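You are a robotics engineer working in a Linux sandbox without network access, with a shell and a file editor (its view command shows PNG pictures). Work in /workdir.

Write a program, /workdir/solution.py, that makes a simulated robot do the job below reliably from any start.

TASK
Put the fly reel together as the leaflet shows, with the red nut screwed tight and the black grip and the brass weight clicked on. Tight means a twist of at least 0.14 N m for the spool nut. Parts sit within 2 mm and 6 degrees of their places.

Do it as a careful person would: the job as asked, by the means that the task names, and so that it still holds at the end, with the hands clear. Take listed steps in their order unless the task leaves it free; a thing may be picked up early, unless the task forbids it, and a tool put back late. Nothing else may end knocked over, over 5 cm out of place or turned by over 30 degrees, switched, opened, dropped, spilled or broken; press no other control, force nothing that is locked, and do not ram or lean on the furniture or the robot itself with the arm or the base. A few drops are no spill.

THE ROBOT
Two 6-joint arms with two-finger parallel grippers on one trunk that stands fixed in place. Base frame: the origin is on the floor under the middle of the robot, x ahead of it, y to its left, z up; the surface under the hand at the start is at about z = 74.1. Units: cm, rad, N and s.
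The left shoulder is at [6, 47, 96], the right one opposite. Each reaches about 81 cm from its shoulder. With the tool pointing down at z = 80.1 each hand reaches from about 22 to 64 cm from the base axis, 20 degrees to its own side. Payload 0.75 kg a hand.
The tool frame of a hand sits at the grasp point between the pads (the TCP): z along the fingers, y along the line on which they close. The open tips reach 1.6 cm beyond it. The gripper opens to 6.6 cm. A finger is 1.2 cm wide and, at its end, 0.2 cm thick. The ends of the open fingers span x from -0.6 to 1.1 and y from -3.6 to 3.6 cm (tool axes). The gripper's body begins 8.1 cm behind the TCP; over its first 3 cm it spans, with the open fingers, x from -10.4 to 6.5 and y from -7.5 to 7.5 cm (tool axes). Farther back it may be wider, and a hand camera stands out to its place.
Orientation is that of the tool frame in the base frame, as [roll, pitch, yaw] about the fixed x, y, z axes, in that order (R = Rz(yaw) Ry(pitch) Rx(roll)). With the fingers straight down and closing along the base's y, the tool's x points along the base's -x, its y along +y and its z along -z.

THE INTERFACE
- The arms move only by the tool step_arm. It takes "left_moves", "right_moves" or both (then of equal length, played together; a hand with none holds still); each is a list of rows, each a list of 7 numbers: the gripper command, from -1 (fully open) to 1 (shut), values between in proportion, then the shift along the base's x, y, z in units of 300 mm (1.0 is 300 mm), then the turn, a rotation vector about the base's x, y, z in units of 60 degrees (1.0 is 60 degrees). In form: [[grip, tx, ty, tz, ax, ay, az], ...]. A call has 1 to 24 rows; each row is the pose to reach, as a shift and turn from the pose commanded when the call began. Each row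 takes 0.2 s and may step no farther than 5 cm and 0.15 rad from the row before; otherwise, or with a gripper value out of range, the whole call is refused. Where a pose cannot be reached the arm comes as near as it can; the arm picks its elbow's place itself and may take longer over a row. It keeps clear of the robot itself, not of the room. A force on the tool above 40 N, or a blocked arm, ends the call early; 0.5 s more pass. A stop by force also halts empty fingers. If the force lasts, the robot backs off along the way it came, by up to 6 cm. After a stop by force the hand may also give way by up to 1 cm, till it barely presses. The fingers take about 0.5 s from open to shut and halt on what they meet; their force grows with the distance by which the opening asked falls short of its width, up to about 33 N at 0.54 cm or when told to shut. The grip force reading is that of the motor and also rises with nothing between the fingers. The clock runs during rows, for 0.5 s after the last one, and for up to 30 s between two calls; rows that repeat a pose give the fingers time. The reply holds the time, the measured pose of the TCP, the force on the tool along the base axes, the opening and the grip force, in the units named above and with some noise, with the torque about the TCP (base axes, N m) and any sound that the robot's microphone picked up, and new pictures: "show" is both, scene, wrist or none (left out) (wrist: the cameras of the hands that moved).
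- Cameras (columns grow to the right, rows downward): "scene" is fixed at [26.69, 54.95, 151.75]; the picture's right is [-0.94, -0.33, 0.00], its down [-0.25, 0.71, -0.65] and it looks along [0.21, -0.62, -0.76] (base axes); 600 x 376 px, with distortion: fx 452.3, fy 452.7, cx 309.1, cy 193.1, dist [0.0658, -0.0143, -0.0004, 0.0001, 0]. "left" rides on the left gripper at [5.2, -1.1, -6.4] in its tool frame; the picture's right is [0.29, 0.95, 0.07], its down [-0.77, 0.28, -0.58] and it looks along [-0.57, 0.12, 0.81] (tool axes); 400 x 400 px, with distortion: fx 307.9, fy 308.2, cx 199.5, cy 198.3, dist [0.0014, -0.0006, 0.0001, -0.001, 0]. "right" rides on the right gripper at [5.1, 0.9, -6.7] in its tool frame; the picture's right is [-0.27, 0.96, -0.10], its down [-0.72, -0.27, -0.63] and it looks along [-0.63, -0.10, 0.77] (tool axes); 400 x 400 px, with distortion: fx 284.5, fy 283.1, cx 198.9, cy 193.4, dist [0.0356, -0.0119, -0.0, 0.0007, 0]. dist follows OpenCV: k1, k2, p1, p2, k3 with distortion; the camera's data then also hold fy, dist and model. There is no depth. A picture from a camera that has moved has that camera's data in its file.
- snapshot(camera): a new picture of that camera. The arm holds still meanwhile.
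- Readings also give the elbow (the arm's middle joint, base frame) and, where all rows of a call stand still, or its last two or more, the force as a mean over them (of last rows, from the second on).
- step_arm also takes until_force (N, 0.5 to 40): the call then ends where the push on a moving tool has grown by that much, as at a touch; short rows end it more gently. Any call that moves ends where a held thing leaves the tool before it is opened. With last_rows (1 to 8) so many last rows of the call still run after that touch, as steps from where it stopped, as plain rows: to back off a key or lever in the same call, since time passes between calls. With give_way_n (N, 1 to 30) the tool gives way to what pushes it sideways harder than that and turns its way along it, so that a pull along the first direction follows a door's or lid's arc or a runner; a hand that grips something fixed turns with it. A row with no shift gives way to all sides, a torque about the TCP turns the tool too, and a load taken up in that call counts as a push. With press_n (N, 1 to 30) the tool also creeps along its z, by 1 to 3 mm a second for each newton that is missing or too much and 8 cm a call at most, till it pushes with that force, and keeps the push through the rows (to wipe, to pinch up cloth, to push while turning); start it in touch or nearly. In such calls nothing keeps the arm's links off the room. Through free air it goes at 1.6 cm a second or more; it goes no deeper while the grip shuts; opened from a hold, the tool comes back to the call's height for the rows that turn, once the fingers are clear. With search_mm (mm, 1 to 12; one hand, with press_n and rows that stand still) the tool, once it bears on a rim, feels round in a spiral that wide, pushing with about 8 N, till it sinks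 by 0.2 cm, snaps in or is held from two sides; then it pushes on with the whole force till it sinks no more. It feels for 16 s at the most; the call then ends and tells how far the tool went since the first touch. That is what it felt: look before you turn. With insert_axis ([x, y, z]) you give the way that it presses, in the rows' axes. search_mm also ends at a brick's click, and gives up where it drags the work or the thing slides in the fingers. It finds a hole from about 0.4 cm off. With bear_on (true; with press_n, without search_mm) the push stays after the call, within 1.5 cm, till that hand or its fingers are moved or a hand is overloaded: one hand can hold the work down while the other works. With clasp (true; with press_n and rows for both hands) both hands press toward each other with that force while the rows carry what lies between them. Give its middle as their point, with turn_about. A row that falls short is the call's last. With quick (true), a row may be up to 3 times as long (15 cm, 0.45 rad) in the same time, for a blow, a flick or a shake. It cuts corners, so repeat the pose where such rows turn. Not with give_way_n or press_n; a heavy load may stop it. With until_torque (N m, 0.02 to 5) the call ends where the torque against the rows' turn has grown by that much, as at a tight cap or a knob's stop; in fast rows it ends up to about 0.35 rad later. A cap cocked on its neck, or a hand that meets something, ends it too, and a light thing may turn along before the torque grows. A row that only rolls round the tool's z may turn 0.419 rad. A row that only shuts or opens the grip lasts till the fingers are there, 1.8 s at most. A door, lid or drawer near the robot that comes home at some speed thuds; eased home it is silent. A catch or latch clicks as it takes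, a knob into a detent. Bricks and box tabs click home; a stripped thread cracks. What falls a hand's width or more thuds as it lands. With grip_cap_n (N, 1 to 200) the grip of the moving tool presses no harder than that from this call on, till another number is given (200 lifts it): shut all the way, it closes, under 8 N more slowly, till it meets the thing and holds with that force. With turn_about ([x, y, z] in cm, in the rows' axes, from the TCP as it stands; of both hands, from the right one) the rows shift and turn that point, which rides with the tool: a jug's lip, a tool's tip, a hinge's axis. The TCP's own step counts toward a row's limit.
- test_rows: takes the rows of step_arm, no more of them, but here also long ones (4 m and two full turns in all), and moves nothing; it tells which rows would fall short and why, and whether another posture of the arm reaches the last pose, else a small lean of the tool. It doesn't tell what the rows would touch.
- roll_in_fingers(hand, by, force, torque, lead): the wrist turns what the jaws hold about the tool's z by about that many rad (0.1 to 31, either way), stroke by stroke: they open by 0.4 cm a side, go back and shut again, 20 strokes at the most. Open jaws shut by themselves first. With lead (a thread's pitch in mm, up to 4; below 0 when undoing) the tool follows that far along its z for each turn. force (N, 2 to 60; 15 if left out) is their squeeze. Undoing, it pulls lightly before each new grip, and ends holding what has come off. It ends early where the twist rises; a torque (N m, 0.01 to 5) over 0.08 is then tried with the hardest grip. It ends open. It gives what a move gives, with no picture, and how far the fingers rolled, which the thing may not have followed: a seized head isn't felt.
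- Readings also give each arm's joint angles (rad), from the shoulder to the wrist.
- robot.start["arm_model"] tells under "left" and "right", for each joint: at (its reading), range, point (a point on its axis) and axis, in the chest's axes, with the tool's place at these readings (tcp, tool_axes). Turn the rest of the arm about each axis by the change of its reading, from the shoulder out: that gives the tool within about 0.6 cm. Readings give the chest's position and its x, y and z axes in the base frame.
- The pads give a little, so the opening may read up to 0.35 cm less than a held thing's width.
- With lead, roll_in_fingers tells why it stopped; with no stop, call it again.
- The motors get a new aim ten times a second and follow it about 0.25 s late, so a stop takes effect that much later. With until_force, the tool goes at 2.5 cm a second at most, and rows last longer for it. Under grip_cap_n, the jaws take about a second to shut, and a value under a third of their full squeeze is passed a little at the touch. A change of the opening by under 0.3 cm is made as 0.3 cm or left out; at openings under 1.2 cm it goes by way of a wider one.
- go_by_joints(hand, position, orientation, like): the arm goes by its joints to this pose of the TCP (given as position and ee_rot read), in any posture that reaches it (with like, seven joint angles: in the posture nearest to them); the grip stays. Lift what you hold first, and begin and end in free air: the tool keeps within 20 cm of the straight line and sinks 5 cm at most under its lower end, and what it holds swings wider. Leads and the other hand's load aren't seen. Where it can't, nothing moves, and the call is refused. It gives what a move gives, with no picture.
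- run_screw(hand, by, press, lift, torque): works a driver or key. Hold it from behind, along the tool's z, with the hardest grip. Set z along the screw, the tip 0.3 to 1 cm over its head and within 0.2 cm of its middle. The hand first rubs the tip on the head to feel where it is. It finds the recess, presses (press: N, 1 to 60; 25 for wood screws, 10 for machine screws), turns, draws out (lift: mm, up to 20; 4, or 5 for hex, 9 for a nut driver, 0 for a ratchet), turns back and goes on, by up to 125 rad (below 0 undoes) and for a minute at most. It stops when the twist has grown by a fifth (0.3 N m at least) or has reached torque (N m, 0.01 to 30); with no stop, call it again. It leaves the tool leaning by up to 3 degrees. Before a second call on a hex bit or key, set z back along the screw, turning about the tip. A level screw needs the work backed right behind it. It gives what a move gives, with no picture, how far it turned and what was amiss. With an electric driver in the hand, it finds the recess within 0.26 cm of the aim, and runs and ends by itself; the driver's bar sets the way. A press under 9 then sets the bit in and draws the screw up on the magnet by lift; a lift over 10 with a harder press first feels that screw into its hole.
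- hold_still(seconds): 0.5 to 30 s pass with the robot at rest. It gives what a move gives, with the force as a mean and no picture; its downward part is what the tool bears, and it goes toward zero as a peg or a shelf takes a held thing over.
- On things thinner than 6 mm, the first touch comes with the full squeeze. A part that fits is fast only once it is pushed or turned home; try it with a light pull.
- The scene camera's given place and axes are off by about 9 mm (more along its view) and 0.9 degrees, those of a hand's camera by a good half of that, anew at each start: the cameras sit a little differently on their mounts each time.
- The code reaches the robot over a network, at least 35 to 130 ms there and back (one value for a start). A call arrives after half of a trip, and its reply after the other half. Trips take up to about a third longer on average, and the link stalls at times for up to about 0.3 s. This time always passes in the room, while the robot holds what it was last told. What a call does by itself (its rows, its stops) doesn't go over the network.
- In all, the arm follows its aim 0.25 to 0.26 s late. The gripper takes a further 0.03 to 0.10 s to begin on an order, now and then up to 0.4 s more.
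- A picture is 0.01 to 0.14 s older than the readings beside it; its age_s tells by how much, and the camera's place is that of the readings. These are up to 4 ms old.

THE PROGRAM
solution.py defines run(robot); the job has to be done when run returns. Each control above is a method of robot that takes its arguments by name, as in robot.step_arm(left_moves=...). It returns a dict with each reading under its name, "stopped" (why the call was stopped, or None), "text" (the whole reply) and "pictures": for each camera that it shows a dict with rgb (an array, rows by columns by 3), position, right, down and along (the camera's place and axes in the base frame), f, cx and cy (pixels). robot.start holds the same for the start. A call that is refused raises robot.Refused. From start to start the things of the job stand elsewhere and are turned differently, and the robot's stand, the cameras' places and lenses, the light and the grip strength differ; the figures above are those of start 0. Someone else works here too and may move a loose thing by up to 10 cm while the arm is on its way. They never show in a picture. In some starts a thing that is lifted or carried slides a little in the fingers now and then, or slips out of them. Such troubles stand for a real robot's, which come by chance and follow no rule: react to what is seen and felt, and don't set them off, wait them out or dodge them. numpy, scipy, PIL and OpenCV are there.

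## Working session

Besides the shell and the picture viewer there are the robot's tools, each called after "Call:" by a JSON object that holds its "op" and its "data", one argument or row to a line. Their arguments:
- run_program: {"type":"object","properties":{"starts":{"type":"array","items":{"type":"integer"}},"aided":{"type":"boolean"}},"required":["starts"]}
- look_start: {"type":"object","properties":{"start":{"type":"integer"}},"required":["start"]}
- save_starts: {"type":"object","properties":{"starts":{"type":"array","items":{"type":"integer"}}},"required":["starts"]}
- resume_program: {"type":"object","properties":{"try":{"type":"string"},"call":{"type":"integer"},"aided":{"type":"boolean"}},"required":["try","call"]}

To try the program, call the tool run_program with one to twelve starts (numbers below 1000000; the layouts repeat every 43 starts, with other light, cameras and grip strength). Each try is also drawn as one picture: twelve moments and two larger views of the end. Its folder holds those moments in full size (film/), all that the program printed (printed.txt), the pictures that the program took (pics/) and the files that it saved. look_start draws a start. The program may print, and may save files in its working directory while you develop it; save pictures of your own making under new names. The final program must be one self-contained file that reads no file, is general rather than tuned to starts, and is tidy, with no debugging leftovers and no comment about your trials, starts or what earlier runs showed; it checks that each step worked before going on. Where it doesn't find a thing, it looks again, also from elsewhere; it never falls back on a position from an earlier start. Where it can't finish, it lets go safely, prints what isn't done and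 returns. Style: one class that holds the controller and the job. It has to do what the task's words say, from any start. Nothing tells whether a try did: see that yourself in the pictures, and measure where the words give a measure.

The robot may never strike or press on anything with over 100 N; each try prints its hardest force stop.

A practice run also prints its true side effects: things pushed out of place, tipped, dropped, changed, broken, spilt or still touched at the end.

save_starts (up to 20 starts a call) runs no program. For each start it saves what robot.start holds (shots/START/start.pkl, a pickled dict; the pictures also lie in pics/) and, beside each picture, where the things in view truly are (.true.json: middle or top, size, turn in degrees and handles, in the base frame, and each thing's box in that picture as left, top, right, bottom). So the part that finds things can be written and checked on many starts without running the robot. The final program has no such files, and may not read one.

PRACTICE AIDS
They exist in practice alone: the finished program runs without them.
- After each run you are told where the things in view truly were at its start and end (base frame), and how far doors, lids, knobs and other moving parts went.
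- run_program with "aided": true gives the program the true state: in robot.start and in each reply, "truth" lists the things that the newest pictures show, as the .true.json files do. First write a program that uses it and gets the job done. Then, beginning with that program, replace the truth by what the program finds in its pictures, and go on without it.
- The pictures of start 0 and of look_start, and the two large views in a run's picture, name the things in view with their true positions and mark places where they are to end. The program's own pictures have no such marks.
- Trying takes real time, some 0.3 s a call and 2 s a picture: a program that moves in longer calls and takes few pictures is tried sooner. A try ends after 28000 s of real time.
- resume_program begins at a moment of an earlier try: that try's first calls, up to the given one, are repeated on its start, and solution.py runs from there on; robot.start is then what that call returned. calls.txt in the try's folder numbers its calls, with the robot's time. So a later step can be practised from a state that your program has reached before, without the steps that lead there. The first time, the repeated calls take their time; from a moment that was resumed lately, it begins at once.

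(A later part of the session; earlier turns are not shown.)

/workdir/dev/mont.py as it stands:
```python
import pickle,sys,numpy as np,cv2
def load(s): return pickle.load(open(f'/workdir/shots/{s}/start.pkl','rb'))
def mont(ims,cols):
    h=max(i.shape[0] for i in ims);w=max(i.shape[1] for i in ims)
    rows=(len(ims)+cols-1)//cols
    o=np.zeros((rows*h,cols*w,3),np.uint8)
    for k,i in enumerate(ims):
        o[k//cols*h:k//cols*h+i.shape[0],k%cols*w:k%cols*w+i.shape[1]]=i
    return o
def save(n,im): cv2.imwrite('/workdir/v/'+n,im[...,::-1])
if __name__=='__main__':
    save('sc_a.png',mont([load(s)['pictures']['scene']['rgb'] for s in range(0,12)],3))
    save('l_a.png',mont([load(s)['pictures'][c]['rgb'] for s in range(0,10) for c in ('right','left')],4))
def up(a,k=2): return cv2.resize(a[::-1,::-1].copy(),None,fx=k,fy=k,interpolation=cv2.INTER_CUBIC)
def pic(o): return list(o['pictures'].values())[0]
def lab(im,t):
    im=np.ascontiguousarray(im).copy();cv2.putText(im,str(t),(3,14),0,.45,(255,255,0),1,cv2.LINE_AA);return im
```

```bash
cd /workdir && cat dev/g0.py dev/a7.py dev/e7.py; python3 -c "
import pickle
S=pickle.load(open('shots/0/start.pkl','rb'))
for k,v in S.items():
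    if k=='pictures':
        for c,p in v.items(): print(c,{a:(b if a!='rgb' else b.shape) for a,b in p.items()})
    else: print(k,v)
"; cat shots/0/pics/*scene*.true.json | head -c 3000
```

```text
import numpy as np, cv2, pickle, itertools
from numpy.linalg import norm, inv
from scipy.optimize import least_squares
from scipy.spatial.transform import Rotation
np.set_printoptions(precision=3,suppress=True,linewidth=200)
exec(open('/workdir/src/10_geometry.py').read());exec(open('/workdir/src/20_vision.py').read())
from mont import *
from k import meas,campose
from g0 import *
L=pickle.load(open('/workdir/runs/009_start5/log.pkl','rb'));S=L[0]
TR={t['name']:t for t in S['truth']};H=('left','right')
ARM={h:read_arm(S,h) for h in H};CAM={h:inv(meas(S,h))@campose(S['pictures'][h]) for h in H}
def mkshot(o):
    h=o['hand'];s=dict(pic(o));s['image']=cv2.GaussianBlur(s['rgb'].astype(np.float32),(0,0),.6);s['h']=h
    s['q']=joint_angles(ARM[h],meas(o,h));s['w']=w=o[h+'_grip_width'];m=np.zeros((400,400),np.uint8);m[3:-3,3:-3]=1
    for sg in(-1,1):
        P=np.array([[x,sg*(w/2+y),z] for x,y,z in[(-.9,-.3,1.9),(.9,-.3,1.9),(.9,.5,1.9),(-2,-.3,-4),(2.7,-.3,-4),(2.7,3,-3),(-2,3,-3)]])
        cv2.fillConvexPoly(m,cv2.convexHull(project(s,carry(inv(CAM[h]),P)).astype(np.int32)),0)
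    s['clear']=m>0;s['field']=edge_field(s['image'],1.5,3)*s['clear'];return s
def cam(s,E): e=E[s['h']];a=ARM[s['h']];return tool_pose(a,s['q']+misreading(a,s['q'],e))@CAM[s['h']]@nudge(e[12:])
ring=lambda R,r,z,A:[(R*np.cos(a),R*np.sin(a),r,z) for a in np.radians(A)]
SH={
'reel frame':lambda R=3.65,r=.52,fl=.4,H=1.8,ri=5.0,rs=.4,zs=5.0,rt=.28:dict(rings=ring(R,r,fl,range(0,360,30))+[(0,0,5.3,H),(0,0,ri,H),(0,0,5.3,0),(0,0,rs,zs)],tubes=[(0,0,ri,5.3,0,H),(0,0,0,5.3,0,fl),(0,0,0,rs,fl,zs),(0,0,0,rt,zs,5.8)]),
'line spool':lambda R=3.1,r=.53,z=2.35,rh=1.55,zh=3.55,rb=.45,P=3.6,rp=.27,rw=.65,rw2=.65,z2=3.1,rp2=.25:dict(rings=ring(R,r,z,[30,60,90,120,150,210,240,270,300,330])+[(0,0,4.7,z),(0,0,4.7,0),(0,0,rh,zh),(0,0,rb,zh),(P,0,rw,z),(-P,0,rw2,z),(-P,0,rp2-.05,z2)],tubes=[(0,0,0,4.7,z-.25,z),(0,0,0,4.7,0,.25),(0,0,0,4.1,0,z),(0,0,0,rh,z,zh),(P,0,0,rp,z,4.2),(-P,0,0,rp2,z,z2)]),
'cork washer':lambda R=2.3,r=.45,H=.4:dict(rings=[(0,0,R,H),(0,0,R,0),(0,0,r,H)],tubes=[(0,0,0,R,0,H)]),
'click gear':lambda R=1.8,r=.5,H=.5:dict(rings=[(0,0,R,H),(0,0,R,0),(0,0,r,H)],tubes=[(0,0,0,R,0,H)]),
'ball bearing':lambda R=.9,r=.45,H=1.2,r2=.6,r3=.72:dict(rings=[(0,0,R,H),(0,0,R,0),(0,0,r,H),(0,0,r2,H),(0,0,r3,H)],tubes=[(0,0,0,R,0,H)]),
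'spool nut':lambda R=1.33,H=1.35:dict(rings=[(0,0,R,H),(0,0,R,0)],tubes=[(0,0,0,R,0,H)]),
'counterweight':lambda R=.7,H=1.2,r=.65:dict(rings=[(0,0,r,H),(0,0,R,0)],tubes=[(0,0,0,R,0,H)]),
}
def coarse(s,sh,T):
    _,uv,n,_=trace(s,sh,T,5);o=(n[:,0]-1j*n[:,1])**2;d=np.arange(-24,25,1)
    Sc=(at_pixels(s['field'],uv[None,None]+np.stack(np.meshgrid(d,d),-1)[:,:,None])*o).real.mean(2);j,i=np.unravel_index(Sc.argmax(),Sc.shape)
    T=T.copy();T[:2,3]+=np.array([d[i],d[j]])*T[2,3]/s['f'];return Sc.max(),T
def fit(s,sh,T):
    for r in(5,3,2,1.5):
        X,uv,n,_=trace(s,sh,T);e,ok=nearest_edges(s,uv,n,r)
        f=least_squares(lambda x:((project(s,carry(T@nudge(x),X[ok]))-e[ok])*n[ok]).sum(1),np.zeros(6),loss='cauchy',f_scale=r/4);T=T@nudge(f.x)
    return T
W={}
for n in SH:
    t=TR[n];R=about(2,np.radians(t['yaw']));W[n]=pose(R,np.r_[t['centre'][:2],t['foot_top_z'][0]]-R[:,1]*(.75 if 'frame' in n else 0))
V={n:[mkshot(o) for o in L[1:] if o['tag']==n] for n in list(SH)+['crank grip']}
SIG=np.r_[[.03]*6,[.01]*6,[.4]*3,[.008]*3]
if __name__=='__main__':
  E={h:np.zeros(18) for h in H};PAR={n:np.array(SH[n].__defaults__) for n in SH}
  def dims(n,Ts=None):
    x0=PAR[n]
    for r in(4,3,2,1.5):
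        D=[]
        for k,s in enumerate(V[n]):
            C=inv(cam(s,E));T=C@W[n] if Ts is None else Ts[k];sh=SH[n](*x0)
            X,uv,nn,_=trace(s,sh,T);e,ok=nearest_edges(s,uv,nn,r);X=X[ok];dX=[]
            for j in range(len(x0)):
                x1=x0.copy();x1[j]+=1e-7;X1=outline(SH[n](*x1),inv(T)[:3,3],2.5*norm(T[:3,3])/s['f'])[0]
                d=X1[norm(X[:,None]-X1[None],axis=2).argmin(1)]-X;dX.append(np.where(abs(d)<1e-6,d,0)/1e-7)
            D.append((s,T,X,np.array(dX),e[ok],nn[ok]))
        m=len(x0)
        def res(x): return np.concatenate([((project(s,carry(T@(shift(*x[m:]) if Ts is None else nudge(x[m+6*k:m+6*k+6])),X+np.tensordot(x[:m],dX,1)))-e)*nn).sum(1) for k,(s,T,X,dX,e,nn) in enumerate(D)]+[x[:m]])
        f=least_squares(res,np.zeros(m+(3 if Ts is None else 6*len(D))),loss='cauchy',f_scale=r/3);x0=x0+f.x[:m]
        if Ts is None:W[n]=W[n]@shift(*f.x[m:])
        else:Ts[:]=[T@nudge(f.x[m+6*k:m+6*k+6]) for k,T in enumerate(Ts)]
    PAR[n]=x0;print(n,dict(zip(SH[n].__code__.co_varnames,np.round(x0,3).tolist())),W[n][:3,3],TR[n]['centre'],'%.2f'%np.median(abs(f.fun)))
  O=[]
  for n in('reel frame','line spool'):
    Ts=[]
    for s in V[n]:
        T=inv(cam(s,E))@W[n];sc,T=max((coarse(s,SH[n](),pose(T[:3,:3],T[:3,3]*k)) for k in(.94,.97,1,1.03,1.06)),key=lambda a:a[0]);Ts.append(fit(s,SH[n](),T))
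    dims(n,Ts);O+=[(n,s,T) for s,T in zip(V[n],Ts)]
  def res(x,full=0):
    E={'left':x[:18],'right':x[18:36]};Wn={'reel frame':W['reel frame']@nudge([*x[36:38],0,0,0,x[38]]),'line spool':W['line spool']@nudge([*x[39:42],0,0,x[42]])};r=[]
    for n,s,T in O: D=inv(Wn[n])@cam(s,E)@T;r.append(np.r_[D[:3,3]/.02,spin_of(D[:3,:3])/.002])
    return (np.array(r),E,Wn) if full else np.r_[np.ravel(r),x[:18]/SIG,x[18:36]/SIG,x[36:]/[.04,.04,.01,.04,.04,.2,.01]]
  f=least_squares(res,np.zeros(43));r,E,Wn=res(f.x,1);W.update(Wn);print(r.std(0),f.x[36:])
  for h in H:print(np.degrees(E[h][:12]).round(1),E[h][12:15],np.degrees(E[h][15:]))
  for n in SH:dims(n)
  pickle.dump((E,W,PAR),open('/tmp/a7.pkl','wb'))
    resume('015_start5',65)
    def pin(sg):
        a=rad(T['line spool']['yaw']);return foot('line spool')+[sg*3.6*np.cos(a),sg*3.6*np.sin(a),4.2 if sg>0 else 3.1]
    def toppress(n):
        G=pose(R,np.r_[T[n]['centre'][:2],T[n]['foot_top_z'][1]])@shift(-.28,0,-1.67);b.grip(h,0);b.line(h,shift(z=.5)@G,v=1.5);b.line(h,G,v=.2,show='wrist');press(h,n,[5,12,19,26,32]);b.line(h,shift(z=8)@G,v=1.5,show='wrist');print(st(n),st('reel frame'))
    try:
        h='right';b.grip(h,4.5);b.line(h,shift(z=7)@b.tool(h),v=1.5,show='wrist');b.sync(h)
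        n='counterweight';R=hand_turn(rad(10),0);pick(h,n,R,.7,3);put(h,n,R,pin(-1),[0,.3,.6]);press(h,n,[3,6,9,12,15,18,21]);leave(h,n,2.2);toppress(n)
        n='crank grip';d=np.array([-.112,-.991,.077]);p=np.array([41,-33.7,75.4])+d*(1.9-1.35)
        for R1,R2 in((hand_turn(heading(d),rad(-42)),hand_turn(rad(45),rad(44))),(hand_turn(heading(-d),rad(44)),hand_turn(rad(150),rad(-42)))):
            q=joint_angles(b.arm[h],pose(R1,p));print(q,leeway(b.arm[h],q))
            if leeway(b.arm[h],q)>0:break
        b.mv(h,pose(R,(36,-36,92)));pick(h,n,R1,0,3.6,p=p);print(st(n));b.mv(h,shift(z=5)@b.tool(h))
        G=pose(R2,(34,-20,74.6+1.9))@shift(-.28,0,-1.3);b.mv(h,shift(z=14)@G);b.line(h,shift(z=.6)@G,v=1.5,show='wrist')
        for z in(.2,0,-.2):o=b.line(h,shift(z=z)@G,v=.2,show='wrist');print(z,b.tool(h)[:3,3]-G[:3,3],st(n),o[h+'_contact_force'])
        leave(h,n,3.6)
        pick(h,n,R,2.0,3.4);put(h,n,R,pin(1),[0,.4,.8,1.2,1.6]);press(h,n,[3,6,9,12,15,18,21]);leave(h,n,2.7);toppress(n)
    finally:
        pickle.dump(b.log,open('log.pkl','wb'))
stopped None
text time_s: 0.0
left_position: [27.36, 9.89, 106.1]
left_ee_rot: [3.129, -0.007, -3.141]
left_contact_force: [-0.9, 1.4, 0.5]
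left_moment: [0.0, 0.01, -0.02]
left_grip_width: 6.59
left_gripper_force: 0.0
left_joint angles: [1.049, 0.25, 0.0, 1.237, 0.0, 1.669, 1.049]
left_elbow: [12.59, 35.61, 123.58]
right_position: [41.41, -26.85, 101.11]
right_ee_rot: [-3.135, -0.011, -3.142]
right_contact_force: [-0.4, -0.5, 0.6]
right_moment: [0.0, -0.04, 0.04]
right_grip_width: 6.59
right_gripper_force: 0.1
right_joint angles: [0.518, 0.18, 0.0, 1.504, 0.0, 1.473, 0.517]
right_elbow: [15.71, -41.52, 124.5]
chest position: [0.0, 0.01, 96.0]
chest axes: [[1.0, 0.0, 0.0], [0.0, 1.0, 0.0], [0.0, 0.0, 1.0]]
time_s 0.0
left_position [27.36, 9.89, 106.1]
left_ee_rot [3.129, -0.007, -3.141]
left_contact_force [-0.9, 1.4, 0.5]
left_moment [0.0, 0.01, -0.02]
left_grip_width 6.59
left_gripper_force 0.0
left_joint angles [1.049, 0.25, 0.0, 1.237, 0.0, 1.669, 1.049]
left_elbow [12.59, 35.61, 123.58]
right_position [41.41, -26.85, 101.11]
right_ee_rot [-3.135, -0.011, -3.142]
right_contact_force [-0.4, -0.5, 0.6]
right_moment [0.0, -0.04, 0.04]
right_grip_width 6.59
right_gripper_force 0.1
right_joint angles [0.518, 0.18, 0.0, 1.504, 0.0, 1.473, 0.517]
right_elbow [15.71, -41.52, 124.5]
chest position [0.0, 0.01, 96.0]
chest axes [[1.0, 0.0, 0.0], [0.0, 1.0, 0.0], [0.0, 0.0, 1.0]]
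scene {'position': array([ 26.69,  54.95, 151.75]), 'right': array([-0.9445, -0.3285,  0.    ]), 'down': array([-0.2485,  0.7146, -0.6539]), 'along': array([ 0.2148, -0.6176, -0.7566]), 'f': 452.3, 'cx': 309.1, 'cy': 193.1, 'fy': 452.7, 'dist': array([ 0.0658, -0.0143, -0.0004,  0.0001,  0.    ]), 'model': 'radial', 'age_s': 0.083, 'rgb': (376, 600, 3)}
right {'position': array([ 36.33, -26.03, 107.75]), 'right': array([0.2737, 0.9579, 0.0862]), 'down': array([ 0.7317, -0.2656,  0.6278]), 'along': array([ 0.6243, -0.1087, -0.7736]), 'f': 284.5, 'cx': 198.9, 'cy': 193.4, 'fy': 283.1, 'dist': array([ 0.0356, -0.0119, -0.    ,  0.0007,  0.    ]), 'model': 'radial', 'age_s': 0.101, 'rgb': (400, 400, 3)}
left {'position': array([ 22.14,   8.66, 112.53]), 'right': array([-0.2954,  0.9539, -0.0529]), 'down': array([0.7729, 0.2712, 0.5736]), 'along': array([ 0.5615,  0.1285, -0.8174]), 'f': 307.9, 'cx': 199.5, 'cy': 198.3, 'fy': 308.2, 'dist': array([ 0.0014, -0.0006,  0.0001, -0.001 ,  0.    ]), 'model': 'radial', 'age_s': 0.11, 'rgb': (400, 400, 3)}
arm_model {'left': {'at': [1.04877, 0.25011, 0.0, 1.23744, 0.00052, 1.66801, 1.04842], 'range': [[-3.05433, 3.05433], [-1.81514, 1.22173], [0.0, 0.0], [0.03491, 3.10669], [-3.05433, 3.05433], [-1.8326, 2.19911], [-3.05433, 3.05433]], 'point': [[6.0, 47.0, -4.8], [6.0, 47.0, 0.0], [6.0, 47.0, 0.0], [12.58, 35.56, 27.59], [22.51, 18.29, 29.26], [27.48, 9.65, 30.09], [27.41, 9.77, 19.62]], 'axis': [[0.0, 0.0, -1.0], [0.8668, 0.4986, 0.0], [0.0, 0.0, 0.0], [0.8668, 0.4986, 0.0], [-0.4969, 0.8638, -0.0833], [0.8669, 0.4986, -0.0004], [0.0073, -0.0118, 0.9999]], 'slides': [False, False, False, False, False, False, False], 'tcp': [27.35, 9.88, 10.12], 'tool_axes': [[-1.0, -0.0005, 0.0065], [-0.0004, 0.9999, 0.0118], [-0.0065, 0.0118, -0.9999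]]}, 'right': {'at': [0.51784, 0.17907, 0.0, 1.50447, -0.00052, 1.47236, 0.51627], 'range': [[-3.05433, 3.05433], [-1.81514, 1.22173], [0.0, 0.0], [0.03491, 3.10669], [-3.05433, 3.05433], [-1.8326, 2.19911], [-3.05433, 3.05433]], 'point': [[6.0, -47.0, -4.81], [6.0, -47.0, 0.0], [6.0, -47.0, 0.0], [15.73, -41.45, 28.46], [33.0, -31.62, 26.21], [41.63, -26.7, 25.09], [41.51, -26.78, 14.61]], 'axis': [[0.0, 0.0, 1.0], [-0.495, 0.8689, 0.0], [0.0, 0.0, 0.0], [-0.495, 0.8689, 0.0], [0.8634, 0.4919, -0.1125], [-0.4951, 0.8688, -0.0004], [-0.0121, -0.0074, -0.9999]], 'slides': [False, False, False, False, False, False, False], 'tcp': [41.4, -26.85, 5.11], 'tool_axes': [[-0.9999, -0.0009, 0.0113], [-0.0009, 1.0, -0.0074], [-0.0113, -0.0074, -0.9999]]}}
{"time_s": 0.0, "things": [{"name": "reel frame", "centre": [44.9, 1.4, 77.3], "size": [10.6, 12.1, 5.8], "yaw": -84.0, "tilt": 0, "foot_top_z": [74.4, 80.3], "box": [282, 210, 342, 256]}, {"name": "cork washer", "centre": [35.3, 19.2, 76.1], "size": [4.6, 4.4, 0.4], "yaw": 86.0, "tilt": 0, "foot_top_z": [75.9, 76.3], "box": [318, 308, 344, 334]}, {"name": "click gear", "centre": [42.1, 19.8, 76.2], "size": [3.7, 3.5, 0.5], "yaw": -71.0, "tilt": 0, "foot_top_z": [75.9, 76.4], "box": [284, 301, 306, 322]}, {"name": "ball bearing", "centre": [44.4, 25.9, 75.0], "size": [1.8, 1.7, 1.2], "yaw": -127.0, "tilt": 0, "foot_top_z": [74.4, 75.6], "box": [264, 335, 275, 348]}, {"name": "line spool", "centre": [53.2, -19.7, 76.5], "size": [9.4, 9.4, 4.2], "yaw": 49.0, "tilt": 0, "foot_top_z": [74.4, 78.6], "box": [290, 138, 329, 173]}, {"name": "spool nut", "centre": [56.0, -7.2, 75.1], "size": [2.7, 2.7, 1.4], "yaw": 98.0, "tilt": 0, "foot_top_z": [74.4, 75.8], "box": [274, 184, 286, 197]}, {"name": "crank grip", "centre": [39.0, -25.0, 75.3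], "size": [1.8, 1.8, 2.7], "yaw": -121.0, "tilt": 86, "foot_top_z": [74.3, 76.2], "box": [366, 150, 378, 161]}, {"name": "counterweight", "centre": [34.7, -24.5, 75.0], "size": [1.4, 1.4, 1.2], "yaw": 35.0, "tilt": 0, "foot_top_z": [74.4, 75.6], "box": [385, 158, 392, 166]}, {"name": "washer rest", "centre": [41.7, 20.2, 75.2], "size": [6.0, 19.0, 1.5], "yaw": 96.0, "tilt": 0, "foot_top_z": [74.4, 75.9], "box": [242, 292, 351, 346]}, {"name": "rubber work mat", "centre": [43.6, 1.3, 74.3], "size": [54.0, 26.0, 0.3], "yaw": -84.0, "tilt": 0, "foot_top_z": [74.1, 74.4], "box": [213, 141, 396, 381]}]}
```

View /workdir/start0/pics/000_scene.png

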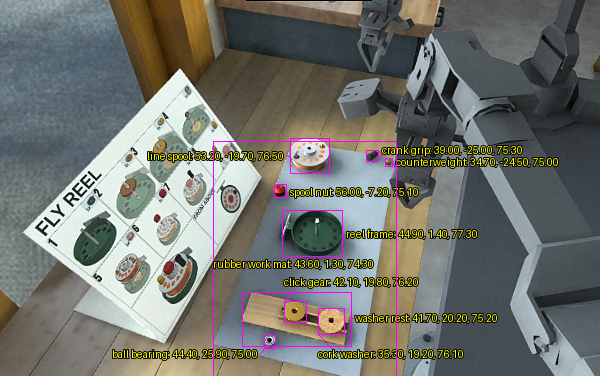

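```bash
cd /workdir/dev && python3 -c "
from mont import *
save('a.png',mont([lab(load(s)['pictures']['scene']['rgb'],s) for s in (7,10,14,17,22,28,30,32,36)],3))
save('b.png',mont([lab(load(s)['pictures'][c]['rgb'][::-1,::-1],s) for s in (7,10,14,17,22,28) for c in ('left','right')],4))
import json,glob
for s in range(40):
    S=load(s);T={}
    for f in glob.glob(f'/workdir/shots/{s}/pics/*.true.json'):
        for t in json.load(open(f))['things']:T[t['name']]=t
    print(s,S['left_position'],S['right_position'],[ (n[:6],)+tuple(round(v) for v in T[n]['centre'][:2]) for n in ('reel frame','rubber work mat','fly reel leaflet') if n in T],len(T),[n for n in T if n not in('reel frame','cork washer','click gear','ball bearing','line spool','spool nut','crank grip','counterweight','washer rest','rubber work mat','fly reel leaflet')])
"
```

```text
0 [27.36, 9.89, 106.1] [41.41, -26.85, 101.11] [('reel f', 45, 1), ('rubber', 44, 1)] 10 []
1 [34.38, 8.47, 101.92] [41.47, -29.56, 105.04] [('reel f', 36, -7), ('rubber', 34, -7), ('fly re', 68, -15)] 11 []
2 [33.15, 12.49, 98.65] [32.26, -14.69, 101.7] [('reel f', 42, 1), ('rubber', 41, 1), ('fly re', 69, 4)] 11 []
3 [27.85, 8.11, 107.12] [31.57, -16.16, 107.78] [('reel f', 48, 3), ('rubber', 47, 3)] 10 []
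4 [35.14, 4.3, 95.5] [46.51, -31.55, 100.23] [('reel f', 45, -11), ('rubber', 44, -10), ('fly re', 74, -6)] 11 []
5 [28.81, 3.76, 108.47] [44.1, -37.6, 100.07] [('reel f', 36, -8), ('rubber', 35, -8), ('fly re', 60, -8)] 11 []
6 [33.3, 11.86, 97.84] [39.0, -14.86, 95.76] [('reel f', 47, 3), ('rubber', 46, 3), ('fly re', 77, -2)] 11 []
7 [33.29, 12.12, 103.02] [31.11, -16.93, 105.72] [('reel f', 44, -3), ('rubber', 43, -4)] 10 []
8 [35.39, 1.68, 99.71] [36.59, -30.61, 98.13] [('reel f', 44, -10), ('rubber', 42, -9), ('fly re', 73, -14)] 11 []
9 [26.71, 11.5, 107.73] [36.29, -20.8, 102.52] [('reel f', 42, 4), ('rubber', 40, 4)] 10 []
10 [34.86, 6.39, 101.5] [47.45, -36.91, 97.96] [('reel f', 31, -24), ('rubber', 35, 3), ('fly re', 66, -13)] 11 []
11 [34.77, 6.62, 101.15] [36.06, -21.16, 98.86] [('reel f', 37, 0), ('rubber', 36, 0), ('fly re', 65, -17)] 11 []
12 [35.09, 4.35, 97.95] [36.79, -31.82, 108.71] [('reel f', 45, -16), ('rubber', 44, -17)] 10 []
13 [27.85, 8.14, 106.64] [38.63, -24.1, 99.84] [('reel f', 41, -2), ('rubber', 40, -2), ('fly re', 72, -4)] 11 []
14 [30.84, 17.57, 107.85] [28.35, -6.18, 105.73] [('reel f', 46, 12), ('rubber', 45, 12)] 10 []
15 [27.24, 9.97, 106.8] [31.68, -15.92, 105.7] [('reel f', 44, -1), ('rubber', 43, 0)] 10 []
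16 [31.33, 16.58, 104.94] [32.24, -14.59, 101.67] [('reel f', 46, 4), ('rubber', 45, 4)] 10 []
17 [35.77, 21.7, 103.94] [34.15, -9.12, 101.28] [('reel f', 36, 3), ('rubber', 35, 3), ('fly re', 65, -2)] 11 []
18 [28.76, 3.85, 103.94] [33.58, -38.51, 106.47] [('reel f', 43, -13), ('rubber', 42, -13)] 10 []
19 [31.29, 16.62, 107.4] [36.8, -19.86, 98.6] [('reel f', 43, 4), ('rubber', 42, 3)] 10 []
20 [28.38, 6.11, 106.2] [38.52, -30.11, 97.0] [('reel f', 43, -5), ('rubber', 41, -5), ('fly re', 72, -4)] 11 []
21 [28.59, 5.25, 107.08] [31.0, -17.19, 106.59] [('reel f', 49, -4), ('rubber', 48, -4)] 10 []
22 [34.21, 9.11, 101.64] [40.45, -28.61, 103.79] [('reel f', 38, -2), ('rubber', 36, -2), ('fly re', 65, -14)] 11 []
23 [28.91, -1.55, 96.11] [26.99, -36.01, 100.78] [('reel f', 40, -13), ('rubber', 39, -13), ('fly re', 65, -26)] 11 []
24 [40.64, 23.04, 99.12] [33.99, -9.86, 100.35] [('reel f', 42, 11), ('rubber', 40, 12), ('fly re', 72, -3)] 11 []
25 [32.18, 14.85, 103.35] [33.68, -10.93, 99.44] [('reel f', 46, 5), ('rubber', 45, 5)] 10 []
26 [34.79, 6.28, 97.21] [35.67, -21.84, 101.85] [('reel f', 40, -9), ('rubber', 39, -9), ('fly re', 72, -12)] 11 []
27 [30.85, 17.51, 106.58] [32.85, -13.22, 100.26] [('reel f', 45, 7), ('rubber', 43, 7)] 10 []
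28 [34.97, 22.98, 101.06] [28.19, -6.99, 107.46] [('reel f', 40, 7), ('rubber', 39, 7), ('fly re', 65, 26)] 11 []
29 [28.79, 3.94, 103.86] [38.06, -38.94, 108.66] [('reel f', 45, -11), ('rubber', 44, -11), ('fly re', 72, -29)] 11 []
30 [28.68, 4.26, 105.38] [38.84, -34.97, 97.0] [('reel f', 38, -6), ('rubber', 37, -7), ('fly re', 66, 7)] 11 []
31 [32.48, 14.05, 99.83] [37.61, -18.29, 100.9] [('reel f', 49, 0), ('rubber', 47, 0)] 10 []
32 [35.23, 3.13, 96.0] [41.26, -35.73, 100.09] [('reel f', 43, -11), ('rubber', 42, -11), ('fly re', 73, -13)] 11 []
33 [28.89, -2.0, 96.14] [30.47, -32.68, 106.61] [('reel f', 41, -14), ('rubber', 40, -15)] 10 []
34 [39.75, 13.08, 96.83] [36.2, -26.02, 104.85] [('reel f', 44, -6), ('rubber', 43, -6), ('fly re', 71, -2)] 11 []
35 [37.99, 17.41, 99.6] [32.4, -14.35, 106.5] [('reel f', 52, 0), ('rubber', 51, 0)] 10 []
36 [34.68, 7.19, 98.13] [35.88, -21.5, 99.63] [('reel f', 33, -3), ('rubber', 32, -3), ('fly re', 62, -19)] 10 []
37 [36.81, 19.91, 102.58] [37.45, -18.69, 100.39] [('reel f', 48, 2), ('rubber', 46, 2)] 10 []
38 [30.21, 18.54, 108.63] [32.76, -13.34, 100.04] [('reel f', 54, 2), ('rubber', 52, 1)] 10 []
39 [39.87, 22.46, 99.52] [32.87, -13.23, 105.72] [('reel f', 39, 0), ('rubber', 38, 0), ('fly re', 71, -1)] 11 []
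```

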